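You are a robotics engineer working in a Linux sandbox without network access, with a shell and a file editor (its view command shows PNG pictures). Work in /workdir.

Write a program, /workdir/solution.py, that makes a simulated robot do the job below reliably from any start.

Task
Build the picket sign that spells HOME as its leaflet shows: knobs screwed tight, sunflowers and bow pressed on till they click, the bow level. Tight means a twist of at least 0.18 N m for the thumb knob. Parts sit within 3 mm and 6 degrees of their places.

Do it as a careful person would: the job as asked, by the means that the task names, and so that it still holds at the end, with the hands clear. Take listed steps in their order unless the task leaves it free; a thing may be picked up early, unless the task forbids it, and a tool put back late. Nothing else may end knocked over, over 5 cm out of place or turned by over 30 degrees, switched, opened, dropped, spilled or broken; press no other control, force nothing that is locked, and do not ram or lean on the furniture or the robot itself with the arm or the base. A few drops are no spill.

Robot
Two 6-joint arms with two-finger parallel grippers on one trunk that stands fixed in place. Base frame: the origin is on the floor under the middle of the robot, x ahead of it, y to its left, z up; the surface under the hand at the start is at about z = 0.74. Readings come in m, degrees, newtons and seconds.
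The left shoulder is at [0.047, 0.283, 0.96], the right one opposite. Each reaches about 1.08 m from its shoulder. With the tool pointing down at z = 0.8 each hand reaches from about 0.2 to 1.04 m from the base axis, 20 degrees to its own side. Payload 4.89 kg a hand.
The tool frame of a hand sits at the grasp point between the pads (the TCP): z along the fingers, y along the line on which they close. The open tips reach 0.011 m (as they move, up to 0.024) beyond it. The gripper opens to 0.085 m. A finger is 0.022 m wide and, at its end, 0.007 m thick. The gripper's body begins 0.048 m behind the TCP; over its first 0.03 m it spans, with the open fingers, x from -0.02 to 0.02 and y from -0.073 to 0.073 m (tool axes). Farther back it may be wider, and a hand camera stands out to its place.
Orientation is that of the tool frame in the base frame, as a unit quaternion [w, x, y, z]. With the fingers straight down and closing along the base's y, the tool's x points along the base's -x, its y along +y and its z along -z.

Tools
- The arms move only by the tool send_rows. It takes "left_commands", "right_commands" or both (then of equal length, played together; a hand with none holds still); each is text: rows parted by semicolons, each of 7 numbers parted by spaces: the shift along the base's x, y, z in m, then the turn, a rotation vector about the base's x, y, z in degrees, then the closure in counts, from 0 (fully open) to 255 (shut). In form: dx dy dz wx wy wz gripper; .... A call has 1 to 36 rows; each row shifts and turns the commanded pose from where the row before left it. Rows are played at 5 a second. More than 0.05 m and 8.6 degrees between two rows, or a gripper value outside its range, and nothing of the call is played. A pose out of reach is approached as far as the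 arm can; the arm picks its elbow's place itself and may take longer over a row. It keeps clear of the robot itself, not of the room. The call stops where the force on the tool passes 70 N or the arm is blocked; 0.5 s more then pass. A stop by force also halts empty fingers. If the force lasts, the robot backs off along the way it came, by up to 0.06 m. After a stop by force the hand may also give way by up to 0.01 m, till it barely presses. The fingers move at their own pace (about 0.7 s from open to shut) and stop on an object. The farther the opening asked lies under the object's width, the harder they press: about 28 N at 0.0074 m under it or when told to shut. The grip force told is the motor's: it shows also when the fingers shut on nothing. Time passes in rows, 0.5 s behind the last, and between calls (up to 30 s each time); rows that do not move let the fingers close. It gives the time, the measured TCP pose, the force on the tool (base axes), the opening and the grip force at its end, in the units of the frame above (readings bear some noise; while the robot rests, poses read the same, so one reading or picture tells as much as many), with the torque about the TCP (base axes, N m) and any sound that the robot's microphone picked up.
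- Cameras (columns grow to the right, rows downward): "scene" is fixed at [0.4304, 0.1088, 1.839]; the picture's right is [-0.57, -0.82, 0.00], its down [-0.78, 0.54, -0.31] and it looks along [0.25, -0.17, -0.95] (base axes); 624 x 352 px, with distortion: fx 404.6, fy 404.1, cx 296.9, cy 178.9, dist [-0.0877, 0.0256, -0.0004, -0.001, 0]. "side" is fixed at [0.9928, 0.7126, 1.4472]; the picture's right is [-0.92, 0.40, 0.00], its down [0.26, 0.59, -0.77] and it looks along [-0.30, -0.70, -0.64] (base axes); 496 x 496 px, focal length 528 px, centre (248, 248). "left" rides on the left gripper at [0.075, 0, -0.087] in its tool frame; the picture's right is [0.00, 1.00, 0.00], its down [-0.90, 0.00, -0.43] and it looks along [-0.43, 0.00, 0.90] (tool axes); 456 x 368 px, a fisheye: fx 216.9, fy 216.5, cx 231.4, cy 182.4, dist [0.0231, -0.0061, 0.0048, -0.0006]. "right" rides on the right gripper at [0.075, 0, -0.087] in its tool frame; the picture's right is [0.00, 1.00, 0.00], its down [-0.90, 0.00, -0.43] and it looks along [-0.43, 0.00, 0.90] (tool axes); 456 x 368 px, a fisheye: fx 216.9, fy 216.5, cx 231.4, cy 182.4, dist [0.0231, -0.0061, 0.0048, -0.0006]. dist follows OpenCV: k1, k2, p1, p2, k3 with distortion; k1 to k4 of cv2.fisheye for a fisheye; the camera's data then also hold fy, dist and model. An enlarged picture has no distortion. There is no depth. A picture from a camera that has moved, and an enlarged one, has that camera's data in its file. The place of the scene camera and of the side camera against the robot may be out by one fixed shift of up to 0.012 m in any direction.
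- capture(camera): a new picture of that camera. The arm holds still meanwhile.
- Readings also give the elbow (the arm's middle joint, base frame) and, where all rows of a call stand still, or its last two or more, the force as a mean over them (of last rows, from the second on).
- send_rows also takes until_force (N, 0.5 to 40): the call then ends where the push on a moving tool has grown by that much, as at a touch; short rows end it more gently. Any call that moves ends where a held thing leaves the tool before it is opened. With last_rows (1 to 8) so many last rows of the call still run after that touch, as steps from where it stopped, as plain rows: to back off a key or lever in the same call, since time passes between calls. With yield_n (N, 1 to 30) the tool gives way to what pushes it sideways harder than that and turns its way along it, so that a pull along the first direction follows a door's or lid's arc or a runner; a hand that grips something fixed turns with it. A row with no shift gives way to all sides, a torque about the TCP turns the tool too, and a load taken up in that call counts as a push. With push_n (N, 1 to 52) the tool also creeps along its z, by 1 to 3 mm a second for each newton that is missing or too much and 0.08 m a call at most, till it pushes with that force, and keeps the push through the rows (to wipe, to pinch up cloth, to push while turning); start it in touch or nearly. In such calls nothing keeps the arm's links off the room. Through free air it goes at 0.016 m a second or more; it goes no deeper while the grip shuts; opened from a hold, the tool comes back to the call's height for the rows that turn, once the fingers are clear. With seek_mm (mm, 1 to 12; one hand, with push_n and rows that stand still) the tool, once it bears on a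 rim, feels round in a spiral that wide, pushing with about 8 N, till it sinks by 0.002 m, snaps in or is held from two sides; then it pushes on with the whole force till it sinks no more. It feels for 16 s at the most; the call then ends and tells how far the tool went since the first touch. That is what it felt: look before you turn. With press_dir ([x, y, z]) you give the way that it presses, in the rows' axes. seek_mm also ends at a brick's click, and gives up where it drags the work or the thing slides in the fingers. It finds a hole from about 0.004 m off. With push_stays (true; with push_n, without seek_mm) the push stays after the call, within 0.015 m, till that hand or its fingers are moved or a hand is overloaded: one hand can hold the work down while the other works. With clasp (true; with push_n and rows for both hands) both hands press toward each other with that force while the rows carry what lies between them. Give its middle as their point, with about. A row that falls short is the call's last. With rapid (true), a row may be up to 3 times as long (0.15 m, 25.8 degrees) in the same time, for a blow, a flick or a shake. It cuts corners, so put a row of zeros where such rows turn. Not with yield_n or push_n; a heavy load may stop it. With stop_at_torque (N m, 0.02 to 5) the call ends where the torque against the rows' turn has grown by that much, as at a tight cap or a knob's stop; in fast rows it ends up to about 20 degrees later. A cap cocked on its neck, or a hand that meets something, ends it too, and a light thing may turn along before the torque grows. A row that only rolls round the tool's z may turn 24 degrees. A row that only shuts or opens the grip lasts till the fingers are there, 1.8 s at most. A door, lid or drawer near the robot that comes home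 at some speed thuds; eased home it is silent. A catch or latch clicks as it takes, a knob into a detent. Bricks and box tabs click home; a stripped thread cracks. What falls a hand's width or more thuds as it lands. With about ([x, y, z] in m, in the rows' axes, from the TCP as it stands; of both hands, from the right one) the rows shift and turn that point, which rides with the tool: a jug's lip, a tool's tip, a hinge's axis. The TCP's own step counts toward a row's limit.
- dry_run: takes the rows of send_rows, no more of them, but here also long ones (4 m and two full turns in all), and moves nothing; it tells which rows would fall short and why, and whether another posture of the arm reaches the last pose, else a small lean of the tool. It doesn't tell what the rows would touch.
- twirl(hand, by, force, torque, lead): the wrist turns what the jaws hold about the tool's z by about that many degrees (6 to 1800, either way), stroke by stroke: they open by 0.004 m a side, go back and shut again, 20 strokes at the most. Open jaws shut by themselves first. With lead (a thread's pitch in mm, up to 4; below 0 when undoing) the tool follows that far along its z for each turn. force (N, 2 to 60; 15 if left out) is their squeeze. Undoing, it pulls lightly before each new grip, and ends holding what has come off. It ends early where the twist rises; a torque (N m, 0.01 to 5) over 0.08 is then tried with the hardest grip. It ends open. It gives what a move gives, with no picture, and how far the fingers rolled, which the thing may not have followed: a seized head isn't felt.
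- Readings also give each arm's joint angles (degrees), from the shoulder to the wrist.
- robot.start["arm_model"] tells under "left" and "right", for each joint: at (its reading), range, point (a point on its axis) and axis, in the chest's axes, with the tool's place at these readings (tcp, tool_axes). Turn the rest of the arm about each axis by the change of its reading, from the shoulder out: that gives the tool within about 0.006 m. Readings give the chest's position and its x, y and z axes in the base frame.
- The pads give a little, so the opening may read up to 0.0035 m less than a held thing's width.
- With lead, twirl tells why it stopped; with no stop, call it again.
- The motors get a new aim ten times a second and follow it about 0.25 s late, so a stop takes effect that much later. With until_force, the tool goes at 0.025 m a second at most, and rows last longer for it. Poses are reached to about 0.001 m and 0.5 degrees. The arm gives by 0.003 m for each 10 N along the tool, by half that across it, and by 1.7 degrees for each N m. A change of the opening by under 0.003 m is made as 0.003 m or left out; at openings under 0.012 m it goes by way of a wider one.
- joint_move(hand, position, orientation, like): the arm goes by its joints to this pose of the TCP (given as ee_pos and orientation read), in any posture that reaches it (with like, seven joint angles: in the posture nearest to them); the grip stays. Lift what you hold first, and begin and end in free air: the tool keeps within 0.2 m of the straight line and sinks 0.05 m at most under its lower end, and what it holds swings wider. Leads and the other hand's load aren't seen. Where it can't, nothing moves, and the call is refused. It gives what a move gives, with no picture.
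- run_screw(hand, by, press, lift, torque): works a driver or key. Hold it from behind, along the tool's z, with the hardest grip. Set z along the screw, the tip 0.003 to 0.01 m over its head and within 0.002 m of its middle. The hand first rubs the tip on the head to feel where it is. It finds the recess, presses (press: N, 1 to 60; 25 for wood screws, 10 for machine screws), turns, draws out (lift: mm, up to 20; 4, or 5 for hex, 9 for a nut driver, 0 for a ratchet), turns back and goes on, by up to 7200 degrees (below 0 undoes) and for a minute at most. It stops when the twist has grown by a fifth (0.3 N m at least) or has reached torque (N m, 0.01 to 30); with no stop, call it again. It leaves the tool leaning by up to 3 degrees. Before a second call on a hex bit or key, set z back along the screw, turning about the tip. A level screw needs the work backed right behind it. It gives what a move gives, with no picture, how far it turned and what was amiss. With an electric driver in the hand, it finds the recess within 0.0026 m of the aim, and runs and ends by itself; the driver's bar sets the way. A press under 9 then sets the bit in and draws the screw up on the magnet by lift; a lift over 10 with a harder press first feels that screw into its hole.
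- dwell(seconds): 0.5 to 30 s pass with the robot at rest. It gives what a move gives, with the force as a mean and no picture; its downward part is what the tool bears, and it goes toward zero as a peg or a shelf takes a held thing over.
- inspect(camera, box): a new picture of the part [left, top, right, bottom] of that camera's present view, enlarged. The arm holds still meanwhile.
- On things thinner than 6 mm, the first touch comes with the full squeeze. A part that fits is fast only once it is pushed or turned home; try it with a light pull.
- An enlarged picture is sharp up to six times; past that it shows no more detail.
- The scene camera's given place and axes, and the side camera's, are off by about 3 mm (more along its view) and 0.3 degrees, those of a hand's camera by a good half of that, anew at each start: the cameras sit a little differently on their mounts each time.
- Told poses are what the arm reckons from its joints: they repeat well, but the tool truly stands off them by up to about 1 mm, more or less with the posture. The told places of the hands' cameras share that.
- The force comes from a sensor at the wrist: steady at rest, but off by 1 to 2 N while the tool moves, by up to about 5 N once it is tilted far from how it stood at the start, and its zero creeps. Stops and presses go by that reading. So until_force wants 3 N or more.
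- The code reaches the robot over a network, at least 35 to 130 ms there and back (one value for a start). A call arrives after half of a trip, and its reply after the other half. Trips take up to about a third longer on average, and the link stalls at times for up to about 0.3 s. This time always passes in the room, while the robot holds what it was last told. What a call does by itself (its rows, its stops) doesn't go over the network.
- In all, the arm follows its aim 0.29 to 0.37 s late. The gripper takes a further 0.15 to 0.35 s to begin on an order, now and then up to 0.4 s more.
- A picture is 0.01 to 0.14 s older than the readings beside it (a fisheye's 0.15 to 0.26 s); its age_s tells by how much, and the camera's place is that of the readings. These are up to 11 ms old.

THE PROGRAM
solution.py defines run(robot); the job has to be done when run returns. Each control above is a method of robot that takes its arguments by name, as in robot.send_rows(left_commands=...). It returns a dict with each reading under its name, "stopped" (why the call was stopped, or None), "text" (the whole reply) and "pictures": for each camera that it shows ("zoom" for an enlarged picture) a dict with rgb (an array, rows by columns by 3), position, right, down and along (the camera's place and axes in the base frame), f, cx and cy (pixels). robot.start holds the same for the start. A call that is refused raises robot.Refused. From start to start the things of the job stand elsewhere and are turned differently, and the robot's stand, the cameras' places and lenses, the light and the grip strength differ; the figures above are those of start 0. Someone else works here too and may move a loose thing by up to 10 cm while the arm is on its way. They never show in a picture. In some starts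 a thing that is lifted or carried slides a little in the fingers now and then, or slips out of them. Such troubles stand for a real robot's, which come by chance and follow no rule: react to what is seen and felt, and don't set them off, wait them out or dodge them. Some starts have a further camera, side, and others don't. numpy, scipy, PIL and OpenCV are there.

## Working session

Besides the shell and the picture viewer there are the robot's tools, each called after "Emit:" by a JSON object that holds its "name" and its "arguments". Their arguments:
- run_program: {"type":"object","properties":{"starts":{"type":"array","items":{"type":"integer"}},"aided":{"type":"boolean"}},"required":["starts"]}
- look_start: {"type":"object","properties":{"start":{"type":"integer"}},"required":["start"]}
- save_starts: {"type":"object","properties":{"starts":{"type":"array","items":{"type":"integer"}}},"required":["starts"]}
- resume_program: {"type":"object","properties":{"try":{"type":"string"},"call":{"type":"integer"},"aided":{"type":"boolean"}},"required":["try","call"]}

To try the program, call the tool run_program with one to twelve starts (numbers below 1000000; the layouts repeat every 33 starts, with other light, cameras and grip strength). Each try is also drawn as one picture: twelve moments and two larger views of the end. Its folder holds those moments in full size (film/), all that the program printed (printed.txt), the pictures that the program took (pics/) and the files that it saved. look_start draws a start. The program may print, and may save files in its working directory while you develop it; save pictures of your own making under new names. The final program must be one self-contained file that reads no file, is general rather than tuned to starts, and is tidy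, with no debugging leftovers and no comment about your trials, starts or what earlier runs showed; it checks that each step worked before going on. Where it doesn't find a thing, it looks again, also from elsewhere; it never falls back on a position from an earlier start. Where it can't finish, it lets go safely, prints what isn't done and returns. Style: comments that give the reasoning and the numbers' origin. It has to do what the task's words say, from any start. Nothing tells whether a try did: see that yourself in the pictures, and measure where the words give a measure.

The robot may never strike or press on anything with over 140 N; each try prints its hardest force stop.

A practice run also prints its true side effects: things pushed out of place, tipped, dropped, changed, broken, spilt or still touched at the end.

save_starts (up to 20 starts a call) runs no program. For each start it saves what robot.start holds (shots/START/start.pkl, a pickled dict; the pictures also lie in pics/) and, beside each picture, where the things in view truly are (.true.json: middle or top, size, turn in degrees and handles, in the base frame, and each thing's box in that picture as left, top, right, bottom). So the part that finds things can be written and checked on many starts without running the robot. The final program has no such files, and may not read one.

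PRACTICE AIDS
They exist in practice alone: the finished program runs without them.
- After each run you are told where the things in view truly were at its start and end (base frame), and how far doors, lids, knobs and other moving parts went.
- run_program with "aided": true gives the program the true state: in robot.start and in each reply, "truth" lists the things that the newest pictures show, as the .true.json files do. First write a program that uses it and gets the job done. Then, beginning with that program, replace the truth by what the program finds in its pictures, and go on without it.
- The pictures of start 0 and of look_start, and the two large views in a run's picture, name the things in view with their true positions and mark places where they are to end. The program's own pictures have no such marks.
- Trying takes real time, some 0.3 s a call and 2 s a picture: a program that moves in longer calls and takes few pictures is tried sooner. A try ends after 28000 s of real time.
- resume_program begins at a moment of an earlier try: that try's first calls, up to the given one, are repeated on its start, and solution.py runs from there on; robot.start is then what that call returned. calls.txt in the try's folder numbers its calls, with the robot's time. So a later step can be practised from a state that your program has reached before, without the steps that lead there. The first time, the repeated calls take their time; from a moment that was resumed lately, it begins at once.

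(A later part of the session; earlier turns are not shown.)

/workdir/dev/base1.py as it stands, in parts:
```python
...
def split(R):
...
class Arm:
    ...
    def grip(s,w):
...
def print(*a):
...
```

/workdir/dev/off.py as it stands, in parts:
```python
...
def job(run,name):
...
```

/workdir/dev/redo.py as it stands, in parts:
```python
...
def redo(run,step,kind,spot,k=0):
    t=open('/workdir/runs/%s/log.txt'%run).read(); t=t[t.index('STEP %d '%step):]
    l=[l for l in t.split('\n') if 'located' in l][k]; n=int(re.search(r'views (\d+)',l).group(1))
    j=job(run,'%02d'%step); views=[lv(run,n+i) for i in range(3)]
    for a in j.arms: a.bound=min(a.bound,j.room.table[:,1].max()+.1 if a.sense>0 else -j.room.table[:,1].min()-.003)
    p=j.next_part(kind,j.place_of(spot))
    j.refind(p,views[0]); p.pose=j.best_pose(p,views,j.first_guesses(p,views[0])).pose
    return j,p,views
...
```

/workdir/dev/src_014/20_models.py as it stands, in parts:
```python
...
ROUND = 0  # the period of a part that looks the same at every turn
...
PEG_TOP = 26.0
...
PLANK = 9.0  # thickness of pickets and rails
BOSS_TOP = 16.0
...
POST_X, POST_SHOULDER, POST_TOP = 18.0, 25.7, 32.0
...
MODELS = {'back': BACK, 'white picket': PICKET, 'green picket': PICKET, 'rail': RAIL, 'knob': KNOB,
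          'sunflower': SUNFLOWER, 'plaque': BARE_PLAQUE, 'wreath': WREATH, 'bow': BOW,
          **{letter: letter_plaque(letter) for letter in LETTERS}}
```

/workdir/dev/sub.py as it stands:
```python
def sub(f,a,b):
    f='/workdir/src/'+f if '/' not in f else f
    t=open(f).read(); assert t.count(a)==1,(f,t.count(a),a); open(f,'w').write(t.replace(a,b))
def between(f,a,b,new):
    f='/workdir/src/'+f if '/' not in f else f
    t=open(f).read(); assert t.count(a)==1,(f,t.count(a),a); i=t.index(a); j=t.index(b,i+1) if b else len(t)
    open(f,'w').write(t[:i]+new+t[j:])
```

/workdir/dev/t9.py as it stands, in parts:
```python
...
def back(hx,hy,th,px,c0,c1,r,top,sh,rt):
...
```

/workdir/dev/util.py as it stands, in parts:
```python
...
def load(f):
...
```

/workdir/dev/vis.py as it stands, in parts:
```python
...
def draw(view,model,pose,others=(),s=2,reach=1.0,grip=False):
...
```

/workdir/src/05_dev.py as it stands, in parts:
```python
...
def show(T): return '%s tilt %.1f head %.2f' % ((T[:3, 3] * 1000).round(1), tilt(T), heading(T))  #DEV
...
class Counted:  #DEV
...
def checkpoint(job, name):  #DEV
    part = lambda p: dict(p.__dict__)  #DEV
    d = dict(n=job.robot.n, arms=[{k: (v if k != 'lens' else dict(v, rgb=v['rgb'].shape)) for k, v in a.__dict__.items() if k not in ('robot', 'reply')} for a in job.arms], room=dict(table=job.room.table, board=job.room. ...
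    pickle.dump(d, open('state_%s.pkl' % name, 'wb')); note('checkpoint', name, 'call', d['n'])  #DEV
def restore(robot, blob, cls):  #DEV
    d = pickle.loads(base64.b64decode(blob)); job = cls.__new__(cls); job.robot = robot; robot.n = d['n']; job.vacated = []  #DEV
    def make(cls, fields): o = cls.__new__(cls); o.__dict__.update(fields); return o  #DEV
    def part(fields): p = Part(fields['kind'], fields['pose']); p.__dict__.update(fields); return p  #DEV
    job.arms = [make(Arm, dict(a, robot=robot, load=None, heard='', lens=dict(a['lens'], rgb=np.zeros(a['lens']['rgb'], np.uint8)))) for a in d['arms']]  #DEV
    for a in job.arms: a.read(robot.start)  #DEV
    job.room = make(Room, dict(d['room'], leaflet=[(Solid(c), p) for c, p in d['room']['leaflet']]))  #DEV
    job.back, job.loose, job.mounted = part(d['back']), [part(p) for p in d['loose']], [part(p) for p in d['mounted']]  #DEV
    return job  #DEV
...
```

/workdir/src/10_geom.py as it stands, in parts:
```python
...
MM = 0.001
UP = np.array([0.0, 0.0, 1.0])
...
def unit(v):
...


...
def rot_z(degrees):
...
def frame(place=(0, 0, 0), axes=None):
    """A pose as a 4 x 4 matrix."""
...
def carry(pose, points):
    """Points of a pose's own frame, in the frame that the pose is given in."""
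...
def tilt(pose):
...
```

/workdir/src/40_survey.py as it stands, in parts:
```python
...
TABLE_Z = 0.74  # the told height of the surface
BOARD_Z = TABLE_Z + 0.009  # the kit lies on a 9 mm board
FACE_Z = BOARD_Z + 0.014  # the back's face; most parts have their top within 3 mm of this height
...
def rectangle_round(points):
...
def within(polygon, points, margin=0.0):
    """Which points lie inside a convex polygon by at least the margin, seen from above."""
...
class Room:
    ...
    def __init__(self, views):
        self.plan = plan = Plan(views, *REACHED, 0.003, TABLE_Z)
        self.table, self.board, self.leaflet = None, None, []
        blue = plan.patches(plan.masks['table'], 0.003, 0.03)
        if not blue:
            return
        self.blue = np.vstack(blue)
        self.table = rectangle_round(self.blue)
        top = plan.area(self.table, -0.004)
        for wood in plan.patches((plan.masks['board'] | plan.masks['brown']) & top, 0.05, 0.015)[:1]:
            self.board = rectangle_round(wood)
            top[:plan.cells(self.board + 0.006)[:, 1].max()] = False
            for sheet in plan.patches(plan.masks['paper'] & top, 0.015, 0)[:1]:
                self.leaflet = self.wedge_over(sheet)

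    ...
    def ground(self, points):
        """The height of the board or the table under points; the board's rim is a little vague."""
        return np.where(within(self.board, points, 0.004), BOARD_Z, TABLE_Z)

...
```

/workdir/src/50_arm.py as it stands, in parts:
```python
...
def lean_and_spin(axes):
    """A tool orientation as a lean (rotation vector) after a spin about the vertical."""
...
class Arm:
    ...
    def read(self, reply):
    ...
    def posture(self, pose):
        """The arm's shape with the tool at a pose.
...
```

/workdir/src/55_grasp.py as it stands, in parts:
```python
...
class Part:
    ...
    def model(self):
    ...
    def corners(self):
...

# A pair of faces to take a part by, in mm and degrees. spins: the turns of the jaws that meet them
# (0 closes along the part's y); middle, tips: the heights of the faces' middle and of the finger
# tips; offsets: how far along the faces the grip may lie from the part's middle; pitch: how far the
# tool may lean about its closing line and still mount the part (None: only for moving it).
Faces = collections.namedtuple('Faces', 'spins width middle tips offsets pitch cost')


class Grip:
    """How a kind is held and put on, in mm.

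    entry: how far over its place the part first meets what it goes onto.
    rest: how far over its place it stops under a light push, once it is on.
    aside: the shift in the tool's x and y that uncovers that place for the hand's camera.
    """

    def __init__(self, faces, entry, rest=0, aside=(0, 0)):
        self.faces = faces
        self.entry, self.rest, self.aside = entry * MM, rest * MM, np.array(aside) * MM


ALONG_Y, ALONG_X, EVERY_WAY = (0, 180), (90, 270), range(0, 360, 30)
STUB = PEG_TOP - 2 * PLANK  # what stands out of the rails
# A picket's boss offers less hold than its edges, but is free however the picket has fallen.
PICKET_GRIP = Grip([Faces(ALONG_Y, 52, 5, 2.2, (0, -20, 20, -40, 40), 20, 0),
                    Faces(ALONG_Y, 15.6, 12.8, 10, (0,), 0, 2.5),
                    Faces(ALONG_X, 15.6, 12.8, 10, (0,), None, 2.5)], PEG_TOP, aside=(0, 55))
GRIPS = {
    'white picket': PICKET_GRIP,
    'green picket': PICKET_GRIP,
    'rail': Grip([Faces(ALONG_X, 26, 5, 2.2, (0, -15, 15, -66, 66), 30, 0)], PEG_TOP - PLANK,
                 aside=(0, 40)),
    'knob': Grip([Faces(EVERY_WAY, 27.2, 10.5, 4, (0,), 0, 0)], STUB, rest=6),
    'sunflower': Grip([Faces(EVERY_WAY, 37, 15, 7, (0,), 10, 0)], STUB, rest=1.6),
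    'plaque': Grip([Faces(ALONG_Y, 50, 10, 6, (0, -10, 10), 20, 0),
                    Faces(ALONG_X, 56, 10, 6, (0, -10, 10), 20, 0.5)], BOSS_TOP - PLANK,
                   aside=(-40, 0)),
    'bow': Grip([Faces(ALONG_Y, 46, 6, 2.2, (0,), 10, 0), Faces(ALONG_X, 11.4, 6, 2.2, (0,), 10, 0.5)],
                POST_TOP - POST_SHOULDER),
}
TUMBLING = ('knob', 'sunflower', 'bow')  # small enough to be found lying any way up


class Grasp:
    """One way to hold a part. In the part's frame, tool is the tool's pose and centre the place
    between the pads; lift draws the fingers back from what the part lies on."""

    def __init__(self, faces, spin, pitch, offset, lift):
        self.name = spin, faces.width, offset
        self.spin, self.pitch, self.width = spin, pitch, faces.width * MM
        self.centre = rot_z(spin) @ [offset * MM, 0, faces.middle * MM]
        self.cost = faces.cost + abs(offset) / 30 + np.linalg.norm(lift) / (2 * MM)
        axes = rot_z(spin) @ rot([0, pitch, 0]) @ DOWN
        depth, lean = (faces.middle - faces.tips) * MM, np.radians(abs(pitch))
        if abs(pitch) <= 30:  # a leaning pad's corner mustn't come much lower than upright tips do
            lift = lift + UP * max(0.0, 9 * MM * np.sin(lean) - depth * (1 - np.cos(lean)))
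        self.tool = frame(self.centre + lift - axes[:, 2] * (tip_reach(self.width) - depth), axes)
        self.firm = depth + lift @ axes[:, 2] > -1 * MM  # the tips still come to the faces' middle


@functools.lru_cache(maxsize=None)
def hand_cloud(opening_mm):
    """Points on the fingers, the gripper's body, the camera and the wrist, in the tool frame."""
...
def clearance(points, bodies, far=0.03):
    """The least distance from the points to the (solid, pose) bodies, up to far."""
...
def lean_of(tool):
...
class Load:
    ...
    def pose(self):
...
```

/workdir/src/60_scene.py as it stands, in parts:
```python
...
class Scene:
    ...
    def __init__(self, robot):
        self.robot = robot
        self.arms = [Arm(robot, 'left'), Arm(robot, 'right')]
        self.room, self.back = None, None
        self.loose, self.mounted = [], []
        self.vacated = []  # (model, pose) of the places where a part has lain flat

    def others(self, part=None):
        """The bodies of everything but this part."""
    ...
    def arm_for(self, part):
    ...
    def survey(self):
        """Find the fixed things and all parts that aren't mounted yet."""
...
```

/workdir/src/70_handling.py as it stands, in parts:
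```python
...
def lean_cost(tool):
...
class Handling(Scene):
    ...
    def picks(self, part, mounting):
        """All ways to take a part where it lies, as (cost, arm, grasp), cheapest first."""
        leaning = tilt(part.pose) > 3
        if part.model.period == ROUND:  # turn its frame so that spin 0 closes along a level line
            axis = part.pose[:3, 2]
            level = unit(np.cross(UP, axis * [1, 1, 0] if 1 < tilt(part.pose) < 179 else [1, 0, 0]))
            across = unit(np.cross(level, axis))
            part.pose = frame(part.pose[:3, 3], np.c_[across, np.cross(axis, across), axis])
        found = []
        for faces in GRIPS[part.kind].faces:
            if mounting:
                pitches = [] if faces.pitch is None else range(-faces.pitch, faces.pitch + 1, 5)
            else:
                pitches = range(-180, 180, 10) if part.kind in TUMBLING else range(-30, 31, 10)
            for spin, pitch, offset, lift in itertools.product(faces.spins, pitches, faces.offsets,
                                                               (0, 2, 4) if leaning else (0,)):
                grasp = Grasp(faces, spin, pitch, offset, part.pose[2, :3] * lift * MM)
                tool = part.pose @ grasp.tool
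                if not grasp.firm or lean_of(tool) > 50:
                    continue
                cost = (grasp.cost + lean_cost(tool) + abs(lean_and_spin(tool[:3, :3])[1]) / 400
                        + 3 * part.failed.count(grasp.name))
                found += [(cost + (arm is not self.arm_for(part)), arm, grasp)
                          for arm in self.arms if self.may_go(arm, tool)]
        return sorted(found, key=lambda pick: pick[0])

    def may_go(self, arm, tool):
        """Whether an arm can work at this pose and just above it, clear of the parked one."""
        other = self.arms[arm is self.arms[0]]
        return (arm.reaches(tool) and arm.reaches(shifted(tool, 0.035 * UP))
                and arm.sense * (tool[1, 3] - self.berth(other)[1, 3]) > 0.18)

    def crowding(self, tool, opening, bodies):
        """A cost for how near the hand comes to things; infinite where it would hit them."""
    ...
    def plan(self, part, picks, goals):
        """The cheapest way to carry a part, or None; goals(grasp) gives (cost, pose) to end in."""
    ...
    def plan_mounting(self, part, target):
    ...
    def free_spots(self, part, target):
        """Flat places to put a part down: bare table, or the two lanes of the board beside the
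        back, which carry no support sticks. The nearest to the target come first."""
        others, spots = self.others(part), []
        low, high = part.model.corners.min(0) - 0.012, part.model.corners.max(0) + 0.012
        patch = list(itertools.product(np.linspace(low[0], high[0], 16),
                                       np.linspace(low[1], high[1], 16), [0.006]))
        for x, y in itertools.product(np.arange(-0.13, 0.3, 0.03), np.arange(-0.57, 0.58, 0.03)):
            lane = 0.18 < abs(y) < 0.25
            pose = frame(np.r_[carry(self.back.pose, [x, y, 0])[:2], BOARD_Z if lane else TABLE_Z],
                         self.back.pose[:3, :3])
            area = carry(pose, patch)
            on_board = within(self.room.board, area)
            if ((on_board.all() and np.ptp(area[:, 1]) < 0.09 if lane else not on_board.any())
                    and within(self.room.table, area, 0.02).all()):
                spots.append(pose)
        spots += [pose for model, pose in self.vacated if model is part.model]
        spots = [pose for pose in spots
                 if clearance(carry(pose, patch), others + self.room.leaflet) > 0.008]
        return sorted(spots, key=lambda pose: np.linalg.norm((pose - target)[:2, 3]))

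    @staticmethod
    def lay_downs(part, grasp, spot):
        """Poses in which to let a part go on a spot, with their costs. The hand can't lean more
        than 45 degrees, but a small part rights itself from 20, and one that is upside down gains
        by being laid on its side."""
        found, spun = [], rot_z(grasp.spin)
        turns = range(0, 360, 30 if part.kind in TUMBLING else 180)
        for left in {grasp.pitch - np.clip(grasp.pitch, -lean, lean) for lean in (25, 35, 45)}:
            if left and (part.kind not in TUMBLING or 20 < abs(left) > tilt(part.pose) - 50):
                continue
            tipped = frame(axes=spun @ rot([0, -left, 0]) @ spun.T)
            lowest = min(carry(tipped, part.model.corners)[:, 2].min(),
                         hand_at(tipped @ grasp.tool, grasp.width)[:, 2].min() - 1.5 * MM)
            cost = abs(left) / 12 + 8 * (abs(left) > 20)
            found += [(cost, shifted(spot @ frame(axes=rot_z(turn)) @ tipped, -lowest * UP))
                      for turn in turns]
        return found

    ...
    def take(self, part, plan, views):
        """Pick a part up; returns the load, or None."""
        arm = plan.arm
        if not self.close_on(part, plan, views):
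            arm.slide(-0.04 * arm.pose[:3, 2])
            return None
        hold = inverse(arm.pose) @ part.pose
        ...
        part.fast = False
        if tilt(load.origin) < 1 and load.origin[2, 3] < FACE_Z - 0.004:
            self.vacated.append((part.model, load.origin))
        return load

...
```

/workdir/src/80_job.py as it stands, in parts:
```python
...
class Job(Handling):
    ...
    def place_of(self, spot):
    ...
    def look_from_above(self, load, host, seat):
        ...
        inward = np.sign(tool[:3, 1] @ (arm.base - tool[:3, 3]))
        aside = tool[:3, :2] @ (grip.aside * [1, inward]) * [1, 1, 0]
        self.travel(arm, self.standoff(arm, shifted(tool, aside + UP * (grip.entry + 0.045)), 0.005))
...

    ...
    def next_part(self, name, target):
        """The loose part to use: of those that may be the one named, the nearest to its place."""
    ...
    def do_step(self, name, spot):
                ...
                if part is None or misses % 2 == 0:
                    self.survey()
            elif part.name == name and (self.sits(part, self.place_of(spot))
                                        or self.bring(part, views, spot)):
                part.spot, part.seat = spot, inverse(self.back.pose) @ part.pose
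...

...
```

View /workdir/m.png

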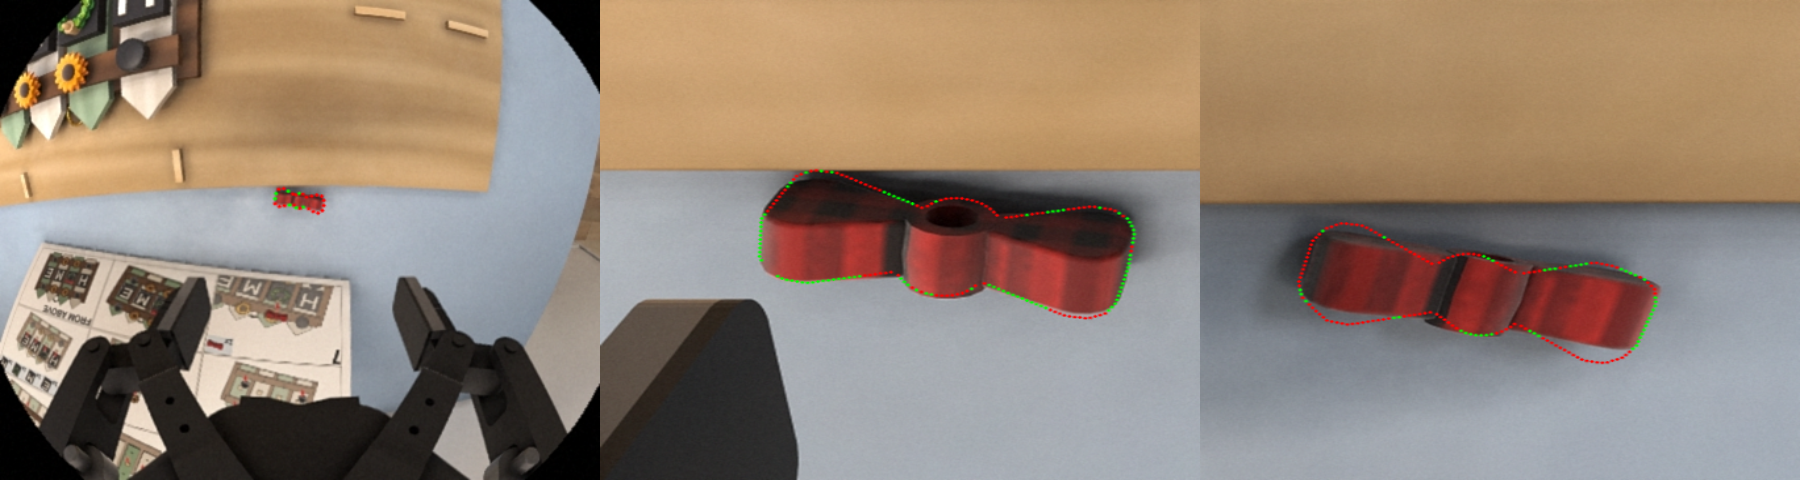

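```bash
cd /workdir; cat > /tmp/e.py <<'EOF'
exec(open('/workdir/dev/sub.py').read())
sub('55_grasp.py',"""TUMBLING = ('knob', 'sunflower', 'bow')  # small enough to be found lying any way up
""","""# The small parts may be found lying any way up. They right themselves from these leans (degrees),
# about two thirds of those at which their weight passes over the edge of their foot.
TUMBLING = {'knob': 25, 'sunflower': 25, 'bow': 35}
""")
sub('55_grasp.py','''    between the pads; lift draws the fingers back from what the part lies on."""

    def __init__(self, faces, spin, pitch, offset, lift):''','''    between the pads; dodge shifts the fingers away from what the part lies on or beside."""

    def __init__(self, faces, spin, pitch, offset, dodge):''')
sub('55_grasp.py',"np.linalg.norm(lift) / (2 * MM)","np.linalg.norm(dodge) / (2 * MM)")
sub('55_grasp.py',"lift = lift + UP * max","dodge = dodge + UP * max")
sub('55_grasp.py',"frame(self.centre + lift - axes","frame(self.centre + dodge - axes")
sub('55_grasp.py',"depth + lift @ axes","depth + dodge @ axes")
between('70_handling.py',"        leaning = tilt(part.pose) > 3\n","    def may_go",'''        if part.model.period == ROUND:  # turn its frame so that spin 0 closes along a level line
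            axis = part.pose[:3, 2]
            level = unit(np.cross(UP, axis * [1, 1, 0] if 1 < tilt(part.pose) < 179 else [1, 0, 0]))
            across = unit(np.cross(level, axis))
            part.pose = frame(part.pose[:3, 3], np.c_[across, np.cross(axis, across), axis])
        found = []
        for grasp in grasps_of(part, mounting):
            tool = part.pose @ grasp.tool
            if grasp.firm and lean_of(tool) < 50:
                cost = (grasp.cost + lean_cost(tool) + abs(lean_and_spin(tool[:3, :3])[1]) / 400
                        + 3 * part.failed.count(grasp.name))
                found += [(cost + (arm is not self.arm_for(part)), arm, grasp)
                          for arm in self.arms if self.may_go(arm, tool)]
        return sorted(found, key=lambda pick: pick[0])

''')
sub('55_grasp.py','''@functools.lru_cache(maxsize=None)
def hand_cloud''','''def grasps_of(part, mounting):
    """The grasps that suit a part: those to mount it with, or all by which it can be moved."""
    up, small = part.pose[2, :3], part.kind in TUMBLING
    for faces in GRIPS[part.kind].faces:
        if mounting:
            pitches = [] if faces.pitch is None else range(-faces.pitch, faces.pitch + 1, 5)
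        else:
            pitches = range(-180, 180, 10) if small else range(-30, 31, 10)
        for spin in faces.spins:
            dodges = [up * lift for lift in ((0, 2, 4, 6) if tilt(part.pose) > 3 else (0,))]
            if small and not (mounting and part.kind == 'knob'):  # a knob turns on the tool's axis
                dodges += [np.cross(up, rot_z(spin)[:, 1]) * shift for shift in (-6, 6)]
            for pitch, offset, dodge in itertools.product(pitches, faces.offsets, dodges):
                yield Grasp(faces, spin, pitch, offset, dodge * MM)


@functools.lru_cache(maxsize=None)
def hand_cloud''')
sub('70_handling.py',"""        back, which carry no support sticks. The nearest to the target come first.\"\"\"""","""        back, which carry no support sticks, or where such a part lay at first. The nearest to the
        target come first.\"\"\"""")
sub('70_handling.py',"""        spots += [pose for model, pose in self.vacated if model is part.model]
""","""        spots += [pose for kind, pose in self.beds if MODELS[kind] is MODELS[part.kind]
                  and not (tilt(part.pose) > 3 and np.linalg.norm((pose - part.pose)[:2, 3]) < 0.01)]
""")
sub('70_handling.py',"""but a small part rights itself from 20, and one that is upside down gains
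        by being laid on its side.\"\"\"
        found, spun = [], rot_z(grasp.spin)""","""but a small part rights itself from a lean, and one that is upside down
        gains by being laid on its side.\"\"\"
        found, spun, righting = [], rot_z(grasp.spin), TUMBLING.get(part.kind, 0)""")
sub('70_handling.py',"(part.kind not in TUMBLING or 20 < abs(left) > tilt(part.pose) - 50)","(not righting or righting < abs(left) > tilt(part.pose) - 60)")
sub('70_handling.py',"8 * (abs(left) > 20)","8 * (abs(left) > righting) + (abs(left) > righting) * abs(left) / 5")
sub('70_handling.py',"cost = abs(left) / 12 + 8 * (abs(left) > righting) + (abs(left) > righting) * abs(left) / 5","cost = abs(left) / (12 if abs(left) <= righting else 3)")
sub('70_handling.py',"""        if tilt(load.origin) < 1 and load.origin[2, 3] < FACE_Z - 0.004:
            self.vacated.append((part.model, load.origin))
""","")
sub('60_scene.py',"self.vacated = []  # (model, pose) of the places where a part has lain flat","self.beds = []  # the kind and the pose of each part as it was first seen")
sub('80_job.py',"""        self.survey()
        for arm in self.arms[::-1]:""","""        self.survey()
        self.beds = [(part.kind, part.pose) for part in self.loose]
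        for arm in self.arms[::-1]:""")
sub('05_dev.py',"job.vacated = []","job.beds = d.get('beds', [])")
sub('05_dev.py',"d = dict(n=job.robot.n,","d = dict(n=job.robot.n, beds=job.beds,")
sub('40_survey.py',"""            self.board = rectangle_round(wood)
""","""            # Seen from over its middle, the board's top reaches out by 3 mm in this plan.
            self.board = rectangle_round(wood)
            self.board -= 0.003 * np.sign(self.board - self.board.mean(0))
""")
sub('40_survey.py',"self.board + 0.006","self.board + 0.009")
sub('40_survey.py',"""under points; the board's rim is a little vague.\"\"\"
        return np.where(within(self.board, points, 0.004)""","""under points.\"\"\"
        return np.where(within(self.board, points)""")
sub('/workdir/dev/redo.py',"    p=j.next_part(kind","""    if not j.beds:
        j.beds=[(q.kind,q.pose) for q in job(run,'00').loose]; j.room.board=j.room.board-0.003*np.sign(j.room.board-j.room.board.mean(0))
    p=j.next_part(kind""")
EOF
python3 /tmp/e.py; python3 dev/redo.py | grep -v -e refind -e flat
```

```text
('015_start1', 3, 'green picket', (0, -99, 0)) [ 680.94 -394.98  753.65] tilt 19.09 head 3.48
    inf
    inf
    t 0.0 5.7
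('015_start13', 3, 'green picket', (0, -99, 0)) [607.71 162.46 763.51] tilt 32.42 head -16.02
    ('left', (0, 52, -40), 0, 'open', 0.068, 'cost 6.0', 'leans 32 0', '[ 636.4 -114.1  763. ] tilt 0.00 head -0.26')
    ('left', (90, 15.6, 0), -20, 'open', 0.0316, 'cost 6.2', 'leans 12 20', '[628.98 464.94 740.  ] tilt 0.00 head -0.26')
    t 0.9 6.0
('015_start8', 7, 'knob', (-62, 99, 18)) [612.43 177.46 747.43] tilt 49.07 head 10.01
    inf
    ('left', (180, 27.2, 0), 30, 'open', 0.0432, 'cost 3.4', 'leans 19 25', '[716.81 115.2  749.78] tilt 5.00 head -149.64')
    t 0.0 1.3
('015_start18', 9, 'knob', (-62, -99, 18)) [ 696.96 -555.11  743.15] tilt 16.97 head 4.56
    inf
    ('right', (180, 27.2, 0), 10, 'open', 0.0432, 'cost 1.0', 'leans 7 10', '[ 636.11 -323.35  749.  ] tilt 0.00 head -150.03')
    t 0.0 0.8
('015_start8', 4, 'rail', (62, 0, 9)) [950.08 -64.46 756.89] tilt 0.25 head -0.02
    ('right', (90, 26, 0), -30, 'open', 0.042, 'cost 7.2', 'leans 30 30', '[849.16 -65.21 772.  ] tilt 0.00 head 0.19')
    inf
    t 0.1 0.6
('015_start4', 18, 'bow', (18, 33, 34.7)) [890.25 265.55 741.38] tilt 0.08 head 169.36
    ('left', (180, 46, 0), 10, 'open', 0.062, 'cost 1.7', 'leans 10 10', '[702.47  70.43 797.7 ] tilt 0.00 head 179.65')
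    ('left', (180, 46, 0), 10, 'open', 0.062, 'cost 1.7', 'leans 10 10', '[705.56 247.42 749.  ] tilt 0.00 head 179.65')
    t 0.2 0.5
    inf
    ('left', (180, 46, 0), 80, 'open', 0.062, 'cost 11.6', 'leans 10 45', '[705.56 247.42 760.97] tilt 35.00 head 179.65')
    t 0.0 2.5
    inf
    ('left', (180, 46, 0), -80, 'open', 0.062, 'cost 9.0', 'leans 10 45', '[705.56 247.42 754.9 ] tilt 35.00 head 149.65')
    t 0.0 2.6
    inf
    inf
    t 0.0 5.6
```

```bash
cd /workdir; cat > /tmp/a.py <<'EOF'
exec(open('/workdir/dev/redo.py').read().split("if __name__")[0])
j,p,views=redo('015_start1',3,'green picket',(0,-99,0))
target=j.place_of((0,-99,0))
print([(k,show(q)) for k,q in j.beds if 'picket' in k])
sp=j.free_spots(p,target); print(len(sp))
pk=j.picks(p,False); lying=p.pose
for s in sp:
    if s[2,3]<0.745: continue
    p.pose=s; on=j.plan_mounting(p,target).cost; p.pose=lying
    r=[]
    for c,a,g in pk[:2]:
        for e,goal in j.lay_downs(p,g,s):
            t=goal@g.tool; r.append((bool(j.may_go(a,t)),float(round(a.posture(t).out,2)),j.crowding(t,g.width+.004,j.others(p))))
    print(s[:3,3],'%.1f'%on,r)
EOF
python3 /tmp/a.py | cut -c1-460; sed -n '/^STEP 3/,/^STEP 4/p' runs/015_start1/log.txt | head -20 | cut -c1-200
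```

```text
    refind [(0.9, [-13.0, -3.0], 5.0)]
      flat 0.35 [ 681.11 -398.01  753.67] tilt 0.37 head 3.33 free 0.76 [ 680.94 -394.98  753.65] tilt 19.09 head 3.48
[('white picket', '[ 580. -278.  757.] tilt 0.00 head 0.00'), ('white picket', '[614. 426. 757.] tilt 0.00 head 175.00'), ('green picket', '[ 682. -396.  757.] tilt 0.00 head 5.00'), ('green picket', '[600. 328. 757.] tilt 0.00 head -10.00')]
85
[0.614 0.426 0.757] 2.6 [(False, -0.1, 0.0), (False, -0.29, 0.0), (False, -0.1, 0.0), (False, -0.29, 0.0)]
STEP 3 green picket (0, -99.0, 0) t 264.7
    refind [(0.9, [-13.0, -3.0], 5.0)]
      flat 0.35 [ 681.1 -398.   753.7] tilt 0.4 head 3.33 free 0.76 [ 680.9 -395.   753.6] tilt 19.1 head 3.48
      shows 55 covered 0.98 share 0.86
      shows 56 covered 0.97 share 0.91
  located green picket [ 680.9 -395.   753.6] tilt 19.1 head 3.48 share 0.76 views 54 
  NO PLAN
    refind [(0.91, [-12.0, -1.0], 5.0)]
      flat 0.31 [ 680.8 -397.8  753.9] tilt 0.4 head 3.41 free 0.73 [ 680.7 -394.8  753.8] tilt 19.2 head 3.50
      shows 58 covered 0.98 share 0.82
      shows 59 covered 0.97 share 0.89
  located green picket [ 680.7 -394.8  753.8] tilt 19.2 head 3.50 share 0.73 views 57 
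  NO PLAN
    refind [(0.9, [-12.0, -1.0], 5.0)]
      flat 0.30 [ 680.9 -397.9  754. ] tilt 0.2 head 3.47 free 0.71 [ 680.8 -394.8  754. ] tilt 19.1 head 3.57
      shows 61 covered 0.98 share 0.82
      shows 62 covered 0.97 share 0.91
  located green picket [ 680.8 -394.8  754. ] tilt 19.1 head 3.57 share 0.71 views 60 
  NO PLAN
    refind [(0.9, [-12.0, -1.0], 5.0)]
```

```bash
cd /workdir; python3 - <<'EOF'
import json,glob
for s in (1,4,18,8):
  for f in glob.glob('shots/%d/pics/000_*.true.json'%s):
    print(f)
    for t in json.load(open(f))['things']:
        if s==1 and 'picket' in t['name'] or s==4 and 'bow' in t['name'] or s in(18,8) and 'knob' in t['name']: print('   ',{k:v for k,v in t.items() if k not in('box','handles')})
EOF
ls runs/015_start1 | head -20 | tr '\n' ' '
```

```text
shots/1/pics/000_side.true.json
    {'name': 'white picket', 'centre': [0.598, 0.424, 0.765], 'size': [0.052, 0.213, 0.016], 'yaw': 82.0, 'tilt': 0, 'foot_top_z': [0.757, 0.773]}
    {'name': 'green picket', 'centre': [0.607, 0.324, 0.765], 'size': [0.052, 0.213, 0.016], 'yaw': -98.0, 'tilt': 0, 'foot_top_z': [0.757, 0.773]}
    {'name': 'white picket', 'centre': [0.593, -0.279, 0.765], 'size': [0.052, 0.213, 0.016], 'yaw': -90.0, 'tilt': 0, 'foot_top_z': [0.757, 0.773]}
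    {'name': 'green picket', 'centre': [0.692, -0.398, 0.761], 'size': [0.052, 0.213, 0.016], 'yaw': -86.0, 'tilt': 19, 'foot_top_z': [0.743, 0.78]}
shots/1/pics/000_scene.true.json
    {'name': 'white picket', 'centre': [0.598, 0.424, 0.765], 'size': [0.052, 0.213, 0.016], 'yaw': 82.0, 'tilt': 0, 'foot_top_z': [0.757, 0.773]}
    {'name': 'green picket', 'centre': [0.607, 0.324, 0.765], 'size': [0.052, 0.213, 0.016], 'yaw': -98.0, 'tilt': 0, 'foot_top_z': [0.757, 0.773]}
    {'name': 'white picket', 'centre': [0.593, -0.279, 0.765], 'size': [0.052, 0.213, 0.016], 'yaw': -90.0, 'tilt': 0, 'foot_top_z': [0.757, 0.773]}
    {'name': 'green picket', 'centre': [0.692, -0.398, 0.761], 'size': [0.052, 0.213, 0.016], 'yaw': -86.0, 'tilt': 19, 'foot_top_z': [0.743, 0.78]}
shots/1/pics/000_right.true.json
    {'name': 'white picket', 'centre': [0.598, 0.424, 0.765], 'size': [0.052, 0.213, 0.016], 'yaw': 82.0, 'tilt': 0, 'foot_top_z': [0.757, 0.773]}
    {'name': 'green picket', 'centre': [0.607, 0.324, 0.765], 'size': [0.052, 0.213, 0.016], 'yaw': -98.0, 'tilt': 0, 'foot_top_z': [0.757, 0.773]}
    {'name': 'white picket', 'centre': [0.593, -0.279, 0.765], 'size': [0.052, 0.213, 0.016], 'yaw': -90.0, 'tilt': 0, 'foot_top_z': [0.757, 0.773]}
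    {'name': 'green picket', 'centre': [0.692, -0.398, 0.761], 'size': [0.052, 0.213, 0.016], 'yaw': -86.0, 'tilt': 19, 'foot_top_z': [0.743, 0.78]}
shots/1/pics/000_left.true.json
    {'name': 'white picket', 'centre': [0.598, 0.424, 0.765], 'size': [0.052, 0.213, 0.016], 'yaw': 82.0, 'tilt': 0, 'foot_top_z': [0.757, 0.773]}
    {'name': 'green picket', 'centre': [0.607, 0.324, 0.765], 'size': [0.052, 0.213, 0.016], 'yaw': -98.0, 'tilt': 0, 'foot_top_z': [0.757, 0.773]}
    {'name': 'white picket', 'centre': [0.593, -0.279, 0.765], 'size': [0.052, 0.213, 0.016], 'yaw': -90.0, 'tilt': 0, 'foot_top_z': [0.757, 0.773]}
    {'name': 'green picket', 'centre': [0.692, -0.398, 0.761], 'size': [0.052, 0.213, 0.016], 'yaw': -86.0, 'tilt': 19, 'foot_top_z': [0.743, 0.78]}
shots/4/pics/000_side.true.json
shots/4/pics/000_scene.true.json
shots/4/pics/000_right.true.json
shots/4/pics/000_left.true.json
shots/18/pics/000_side.true.json
    {'name': 'thumb knob', 'centre': [0.632, 0.077, 0.758], 'size': [0.027, 0.027, 0.018], 'yaw': 18.0, 'tilt': 0, 'foot_top_z': [0.749, 0.767]}
    {'name': 'thumb knob', 'centre': [0.689, 0.123, 0.758], 'size': [0.027, 0.027, 0.018], 'yaw': 148.0, 'tilt': 0, 'foot_top_z': [0.749, 0.767]}
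    {'name': 'thumb knob', 'centre': [0.634, -0.351, 0.758], 'size': [0.027, 0.027, 0.018], 'yaw': 70.0, 'tilt': 0, 'foot_top_z': [0.749, 0.767]}
shots/18/pics/000_scene.true.json
    {'name': 'thumb knob', 'centre': [0.632, 0.077, 0.758], 'size': [0.027, 0.027, 0.018], 'yaw': 18.0, 'tilt': 0, 'foot_top_z': [0.749, 0.767]}
    {'name': 'thumb knob', 'centre': [0.689, 0.123, 0.758], 'size': [0.027, 0.027, 0.018], 'yaw': 148.0, 'tilt': 0, 'foot_top_z': [0.749, 0.767]}
    {'name': 'thumb knob', 'centre': [0.634, -0.351, 0.758], 'size': [0.027, 0.027, 0.018], 'yaw': 70.0, 'tilt': 0, 'foot_top_z': [0.749, 0.767]}
shots/18/pics/000_right.true.json
    {'name': 'thumb knob', 'centre': [0.632, 0.077, 0.758], 'size': [0.027, 0.027, 0.018], 'yaw': 18.0, 'tilt': 0, 'foot_top_z': [0.749, 0.767]}
    {'name': 'thumb knob', 'centre': [0.689, 0.123, 0.758], 'size': [0.027, 0.027, 0.018], 'yaw': 148.0, 'tilt': 0, 'foot_top_z': [0.749, 0.767]}
    {'name': 'thumb knob', 'centre': [0.634, -0.351, 0.758], 'size': [0.027, 0.027, 0.018], 'yaw': 70.0, 'tilt': 0, 'foot_top_z': [0.749, 0.767]}
shots/18/pics/000_left.true.json
    {'name': 'thumb knob', 'centre': [0.632, 0.077, 0.758], 'size': [0.027, 0.027, 0.018], 'yaw': 18.0, 'tilt': 0, 'foot_top_z': [0.749, 0.767]}
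    {'name': 'thumb knob', 'centre': [0.689, 0.123, 0.758], 'size': [0.027, 0.027, 0.018], 'yaw': 148.0, 'tilt': 0, 'foot_top_z': [0.749, 0.767]}
    {'name': 'thumb knob', 'centre': [0.634, -0.351, 0.758], 'size': [0.027, 0.027, 0.018], 'yaw': 70.0, 'tilt': 0, 'foot_top_z': [0.749, 0.767]}
shots/8/pics/000_side.true.json
    {'name': 'thumb knob', 'centre': [0.721, 0.157, 0.758], 'size': [0.027, 0.027, 0.018], 'yaw': -65.0, 'tilt': 0, 'foot_top_z': [0.749, 0.767]}
    {'name': 'thumb knob', 'centre': [0.606, 0.178, 0.753], 'size': [0.027, 0.027, 0.018], 'yaw': 134.0, 'tilt': 48, 'foot_top_z': [0.733, 0.773]}
    {'name': 'thumb knob', 'centre': [0.617, -0.309, 0.758], 'size': [0.027, 0.027, 0.018], 'yaw': -116.0, 'tilt': 0, 'foot_top_z': [0.749, 0.767]}
shots/8/pics/000_scene.true.json
    {'name': 'thumb knob', 'centre': [0.721, 0.157, 0.758], 'size': [0.027, 0.027, 0.018], 'yaw': -65.0, 'tilt': 0, 'foot_top_z': [0.749, 0.767]}
    {'name': 'thumb knob', 'centre': [0.606, 0.178, 0.753], 'size': [0.027, 0.027, 0.018], 'yaw': 134.0, 'tilt': 48, 'foot_top_z': [0.733, 0.773]}
    {'name': 'thumb knob', 'centre': [0.617, -0.309, 0.758], 'size': [0.027, 0.027, 0.018], 'yaw': -116.0, 'tilt': 0, 'foot_top_z': [0.749, 0.767]}
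shots/8/pics/000_right.true.json
    {'name': 'thumb knob', 'centre': [0.721, 0.157, 0.758], 'size': [0.027, 0.027, 0.018], 'yaw': -65.0, 'tilt': 0, 'foot_top_z': [0.749, 0.767]}
    {'name': 'thumb knob', 'centre': [0.606, 0.178, 0.753], 'size': [0.027, 0.027, 0.018], 'yaw': 134.0, 'tilt': 48, 'foot_top_z': [0.733, 0.773]}
    {'name': 'thumb knob', 'centre': [0.617, -0.309, 0.758], 'size': [0.027, 0.027, 0.018], 'yaw': -116.0, 'tilt': 0, 'foot_top_z': [0.749, 0.767]}
shots/8/pics/000_left.true.json
    {'name': 'thumb knob', 'centre': [0.721, 0.157, 0.758], 'size': [0.027, 0.027, 0.018], 'yaw': -65.0, 'tilt': 0, 'foot_top_z': [0.749, 0.767]}
    {'name': 'thumb knob', 'centre': [0.606, 0.178, 0.753], 'size': [0.027, 0.027, 0.018], 'yaw': 134.0, 'tilt': 48, 'foot_top_z': [0.733, 0.773]}
    {'name': 'thumb knob', 'centre': [0.617, -0.309, 0.758], 'size': [0.027, 0.027, 0.018], 'yaw': -116.0, 'tilt': 0, 'foot_top_z': [0.749, 0.767]}
calls.txt film film.png full.txt log.txt pics printed.txt solution.py state_00.pkl state_01.pkl state_02.pkl state_03.pkl v000.pkl v001.pkl v002.pkl v003.pkl v004.pkl v005.pkl v006.pkl v007.pkl 
```

```bash
cd /workdir; ls shots | tr '\n' ' '; python3 - <<'EOF'
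import json,glob
print()
for s in range(20):
  seen={}
  for f in glob.glob('shots/%d/pics/000_*.true.json'%s):
    for t in json.load(open(f))['things']: seen[(t['name'],tuple(t['centre']))]=t
  print(s,len(seen),[(t['name'],t['centre'],t.get('tilt')) for t in seen.values() if t.get('tilt',0)>0 and 'leaflet' not in t['name']])
print(sorted({k[0] for k in seen}))
EOF
```

```text
0 1 10 11 12 13 14 15 16 17 18 19 2 3 4 5 6 7 8 9 
0 16 [('letter h plaque', [0.877, 0.279, 0.757], 14), ('letter e plaque', [0.901, -0.382, 0.753], 9)]
1 16 [('green picket', [0.692, -0.398, 0.761], 19)]
2 16 [('green picket', [0.7, -0.499, 0.759], 8), ('letter m plaque', [0.933, -0.271, 0.755], 16)]
3 16 [('green picket', [0.769, -0.443, 0.757], 7)]
4 16 [('white picket', [0.703, -0.26, 0.765], 4), ('letter m plaque', [0.886, -0.367, 0.755], 13)]
5 16 [('green picket', [0.54, -0.45, 0.758], 7)]
6 16 [('wreath plaque', [0.88, 0.38, 0.764], 14), ('letter e plaque', [0.888, -0.424, 0.755], 10), ('thumb knob', [0.507, 0.278, 0.753], 51)]
7 16 []
8 16 [('green picket', [0.776, -0.491, 0.761], 7), ('letter m plaque', [0.996, -0.482, 0.754], 9), ('thumb knob', [0.606, 0.178, 0.753], 48)]
9 16 [('letter h plaque', [0.832, 0.229, 0.756], 13), ('letter e plaque', [0.832, -0.349, 0.756], 12)]
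10 16 [('green picket', [0.672, -0.395, 0.763], 3)]
11 16 [('white picket', [0.657, 0.332, 0.762], 3), ('green picket', [0.654, -0.49, 0.759], 10), ('letter m plaque', [0.95, -0.41, 0.753], 10)]
12 16 [('letter e plaque', [0.831, -0.315, 0.756], 14)]
13 16 [('wreath plaque', [0.83, 0.37, 0.764], 17), ('thumb knob', [0.456, 0.328, 0.753], 51)]
14 16 []
15 16 []
16 16 [('green picket', [0.658, -0.388, 0.759], 10)]
17 16 []
18 16 [('letter h plaque', [0.927, 0.165, 0.757], 16)]
19 16 []
['cross rail', 'green picket', 'letter e plaque', 'letter h plaque', 'letter m plaque', 'sign back', 'sunflower button', 'thumb knob', 'white picket', 'wreath plaque']
```

```bash
cd /workdir; cat > /tmp/e.py <<'EOF'
exec(open('/workdir/dev/sub.py').read())
between('70_handling.py',"        others, spots = self.others(part), []\n","    @staticmethod\n    def lay_downs",'''        others, spots = self.others(part) + self.room.leaflet, []

        def patch(margin):
            low, high = part.model.corners.min(0) - margin, part.model.corners.max(0) + margin
            return list(itertools.product(*np.linspace(low, high, 24).T[:2], [0.006]))

        wide, narrow = patch(0.012), patch(0)
        for x, y in itertools.product(np.arange(-0.13, 0.3, 0.03), np.arange(-0.57, 0.58, 0.03)):
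            lane = 0.18 < abs(y) < 0.25
            pose = frame(np.r_[carry(self.back.pose, [x, y, 0])[:2], BOARD_Z if lane else TABLE_Z],
                         self.back.pose[:3, :3])
            area = carry(pose, wide)
            on_board = within(self.room.board, area)
            if ((on_board.all() and np.ptp(area[:, 1]) < 0.09 if lane else not on_board.any())
                    and within(self.room.table, area, 0.02).all() and clearance(area, others) > 0.008):
                spots.append(pose)
        for kind, pose in self.beds:
            uneven = tilt(part.pose) > 3 and np.linalg.norm((pose - part.pose)[:2, 3]) < 0.01
            if (MODELS[kind] is MODELS[part.kind] and not uneven
                    and clearance(carry(pose, narrow), others) > 0.004):
                spots.append(pose)
        return sorted(spots, key=lambda pose: np.linalg.norm((pose - target)[:2, 3]))

''')
sub('70_handling.py',"""            if left and (not righting or righting < abs(left) > tilt(part.pose) - 60):
""","""            if left and not righting:
""")
between('55_grasp.py',"# A pair of faces to take","# The small parts may be",'''# A pair of faces to take a part by, in mm and degrees. spins: the turns of the jaws that meet them
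# (0 closes along the part's y); middle, tips: the heights of the faces' middle and of the finger
# tips; offsets: how far along the faces the grip may lie from the part's middle; pitch: how far the
# tool may lean about its closing line and still mount the part; aside: the shift in the tool's x
# and y by which the held part uncovers its place for the hand's camera.
Faces = collections.namedtuple('Faces', 'spins width middle tips offsets pitch aside cost')


class Grip:
    """How a kind is held and put on, in mm.

    entry: how far over its place the part first meets what it goes onto.
    rest: how far over its place it stops under a light push, once it is on.
    """

    def __init__(self, faces, entry, rest=0):
        self.faces, self.entry, self.rest = faces, entry * MM, rest * MM


ALONG_Y, ALONG_X, EVERY_WAY = (0, 180), (90, 270), range(0, 360, 30)
STUB = PEG_TOP - 2 * PLANK  # what stands out of the rails
# A picket's boss offers less hold than its edges, but is free however the picket has fallen.
PICKET_GRIP = Grip([Faces(ALONG_Y, 52, 5, 2.2, (0, -20, 20, -40, 40), 20, (0, 55), 0),
                    Faces(ALONG_Y, 15.6, 12.8, 10, (0,), 0, (0, 55), 2.5),
                    Faces(ALONG_X, 15.6, 12.8, 10, (0,), 20, (-45, 0), 2.5)], PEG_TOP)
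GRIPS = {
    'white picket': PICKET_GRIP,
    'green picket': PICKET_GRIP,
    'rail': Grip([Faces(ALONG_X, 26, 5, 2.2, (0, -15, 15, -66, 66), 30, (0, 40), 0)],
                 PEG_TOP - PLANK),
    'knob': Grip([Faces(EVERY_WAY, 27.2, 10.5, 4, (0,), 0, (0, 0), 0)], STUB, rest=6),
    'sunflower': Grip([Faces(EVERY_WAY, 37, 15, 7, (0,), 10, (0, 0), 0)], STUB, rest=1.6),
    'plaque': Grip([Faces(ALONG_Y, 50, 10, 6, (0, -10, 10), 20, (-40, 0), 0),
                    Faces(ALONG_X, 56, 10, 6, (0, -10, 10), 20, (-40, 0), 0.2)], BOSS_TOP - PLANK),
    'bow': Grip([Faces(ALONG_Y, 46, 6, 2.2, (0,), 10, (0, 0), 0),
                 Faces(ALONG_X, 11.4, 6, 2.2, (0,), 10, (0, 0), 0.2)], POST_TOP - POST_SHOULDER),
}
''')
sub('55_grasp.py',"        self.spin, self.pitch, self.width = spin, pitch, faces.width * MM\n","        self.faces, self.spin, self.pitch, self.width = faces, spin, pitch, faces.width * MM\n")
sub('55_grasp.py',"self.cost = faces.cost + abs(offset)","self.cost = abs(offset)")
sub('55_grasp.py',"[] if faces.pitch is None else range(-faces.pitch","range(-faces.pitch")
sub('70_handling.py',"""                cost = (grasp.cost + lean_cost(tool) + abs(lean_and_spin(tool[:3, :3])[1]) / 400
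                        + 3 * part.failed.count(grasp.name))""","""                cost = (grasp.cost + grasp.faces.cost * (3 if mounting else 1) + lean_cost(tool)
                        + abs(lean_and_spin(tool[:3, :3])[1]) / 400
                        + 3 * part.failed.count(grasp.name))""")
sub('80_job.py',"(grip.aside * [1, inward]) * [1, 1, 0]","np.multiply(load.grasp.faces.aside, [MM, inward * MM]) * [1, 1, 0]")
EOF
python3 /tmp/e.py; python3 dev/redo.py | grep -v -e refind -e flat
```

```text
('015_start1', 3, 'green picket', (0, -99, 0)) [ 680.94 -394.98  753.65] tilt 19.09 head 3.48
    ('right', (270, 15.6, 0), -20, 'open', 0.0316, 'cost 9.0', 'leans 2 20', '[633.   -77.05 763.  ] tilt 0.00 head 0.12')
    ('right', (270, 15.6, 0), -20, 'open', 0.0316, 'cost 6.1', 'leans 2 20', '[ 580. -278.  757.] tilt 0.00 head 0.00')
    t 0.1 6.2
('015_start13', 3, 'green picket', (0, -99, 0)) [607.71 162.46 763.51] tilt 32.42 head -16.02
    ('left', (0, 52, -40), 0, 'open', 0.068, 'cost 6.0', 'leans 32 0', '[ 636.4 -114.1  763. ] tilt 0.00 head -0.26')
    ('left', (90, 15.6, 0), -20, 'open', 0.0316, 'cost 6.2', 'leans 12 20', '[628.98 464.94 740.  ] tilt 0.00 head -0.26')
    t 0.8 5.7
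('015_start8', 7, 'knob', (-62, 99, 18)) [612.43 177.46 747.43] tilt 49.07 head 10.01
    inf
    ('left', (180, 27.2, 0), 30, 'open', 0.0432, 'cost 3.4', 'leans 19 25', '[716.81 115.2  749.78] tilt 5.00 head -149.64')
    t 0.0 1.3
('015_start18', 9, 'knob', (-62, -99, 18)) [ 696.96 -555.11  743.15] tilt 16.97 head 4.56
    inf
    ('right', (180, 27.2, 0), 10, 'open', 0.0432, 'cost 1.0', 'leans 7 10', '[ 636.11 -323.35  749.  ] tilt 0.00 head -150.03')
    t 0.0 1.0
('015_start8', 4, 'rail', (62, 0, 9)) [950.08 -64.46 756.89] tilt 0.25 head -0.02
    ('right', (90, 26, 0), -30, 'open', 0.042, 'cost 7.2', 'leans 30 30', '[849.16 -65.21 772.  ] tilt 0.00 head 0.19')
    inf
    t 0.1 0.5
('015_start4', 18, 'bow', (18, 33, 34.7)) [890.25 265.55 741.38] tilt 0.08 head 169.36
    ('left', (180, 46, 0), 10, 'open', 0.062, 'cost 1.7', 'leans 10 10', '[702.47  70.43 797.7 ] tilt 0.00 head 179.65')
    ('left', (180, 46, 0), 10, 'open', 0.062, 'cost 1.7', 'leans 10 10', '[705.56 247.42 749.  ] tilt 0.00 head 179.65')
    t 0.1 0.6
    inf
    ('left', (180, 46, 0), 80, 'open', 0.062, 'cost 11.6', 'leans 10 45', '[705.56 247.42 760.97] tilt 35.00 head 179.65')
    t 0.0 2.5
    inf
    ('left', (180, 46, 0), -80, 'open', 0.062, 'cost 9.0', 'leans 10 45', '[705.56 247.42 754.9 ] tilt 35.00 head 149.65')
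    t 0.0 2.6
    inf
    ('left', (180, 46, 0), -170, 'open', 0.062, 'cost 48.6', 'leans 10 45', '[705.56 247.42 762.11] tilt 125.00 head -30.35')
    t 0.0 5.4
```

```bash
cd /workdir; cat > /tmp/a.py <<'EOF'
exec(open('/workdir/dev/redo.py').read().split("if __name__")[0])
rows=[]
for a in (('015_start18',9,'knob',(-62,-99,18)),('015_start8',7,'knob',(-62,99,18))):
    j,p,views=redo(*a)
    rows.append(np.hstack([cv2.resize(draw(v,p.model,p.pose,s=1),(480,400)) for v in views]))
cv2.imwrite('/workdir/m.png',np.vstack(rows))
EOF
python3 /tmp/a.py; grep -h "located \(knob\|sunfl\|bow\)" runs/01[345]*/log.txt | awk '{print $2, $(NF-7), $(NF-6), $(NF-3),$(NF-2)}' | sort | uniq -c | sort -k2,2 -k4,4n | awk '$4>1' | head -40
```

```text
    refind [(0.82, [-4.0, -6.0], 0.0)]
      flat 0.54 [ 696.18 -558.09  741.67] tilt 0.06 head -4.92 free 0.73 [ 696.96 -555.11  743.15] tilt 16.97 head 4.56
    refind [(0.71, [-10.0, 2.0], 0.0)]
      flat 0.64 [604.66 177.45 743.32] tilt 0.06 head 3.33 free 0.78 [612.43 177.46 747.43] tilt 49.07 head 10.01
      1 bow head 5.14 views 304
      1 bow tilt 13.1 share 0.57
      1 bow tilt 14.0 share 0.59
      1 bow tilt 55.3 share 0.80
      1 knob tilt 17.0 share 0.73
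      1 knob tilt 49.1 share 0.78
      1 knob tilt 49.3 share 0.74
      1 sunflower tilt 22.0 share 0.58
```

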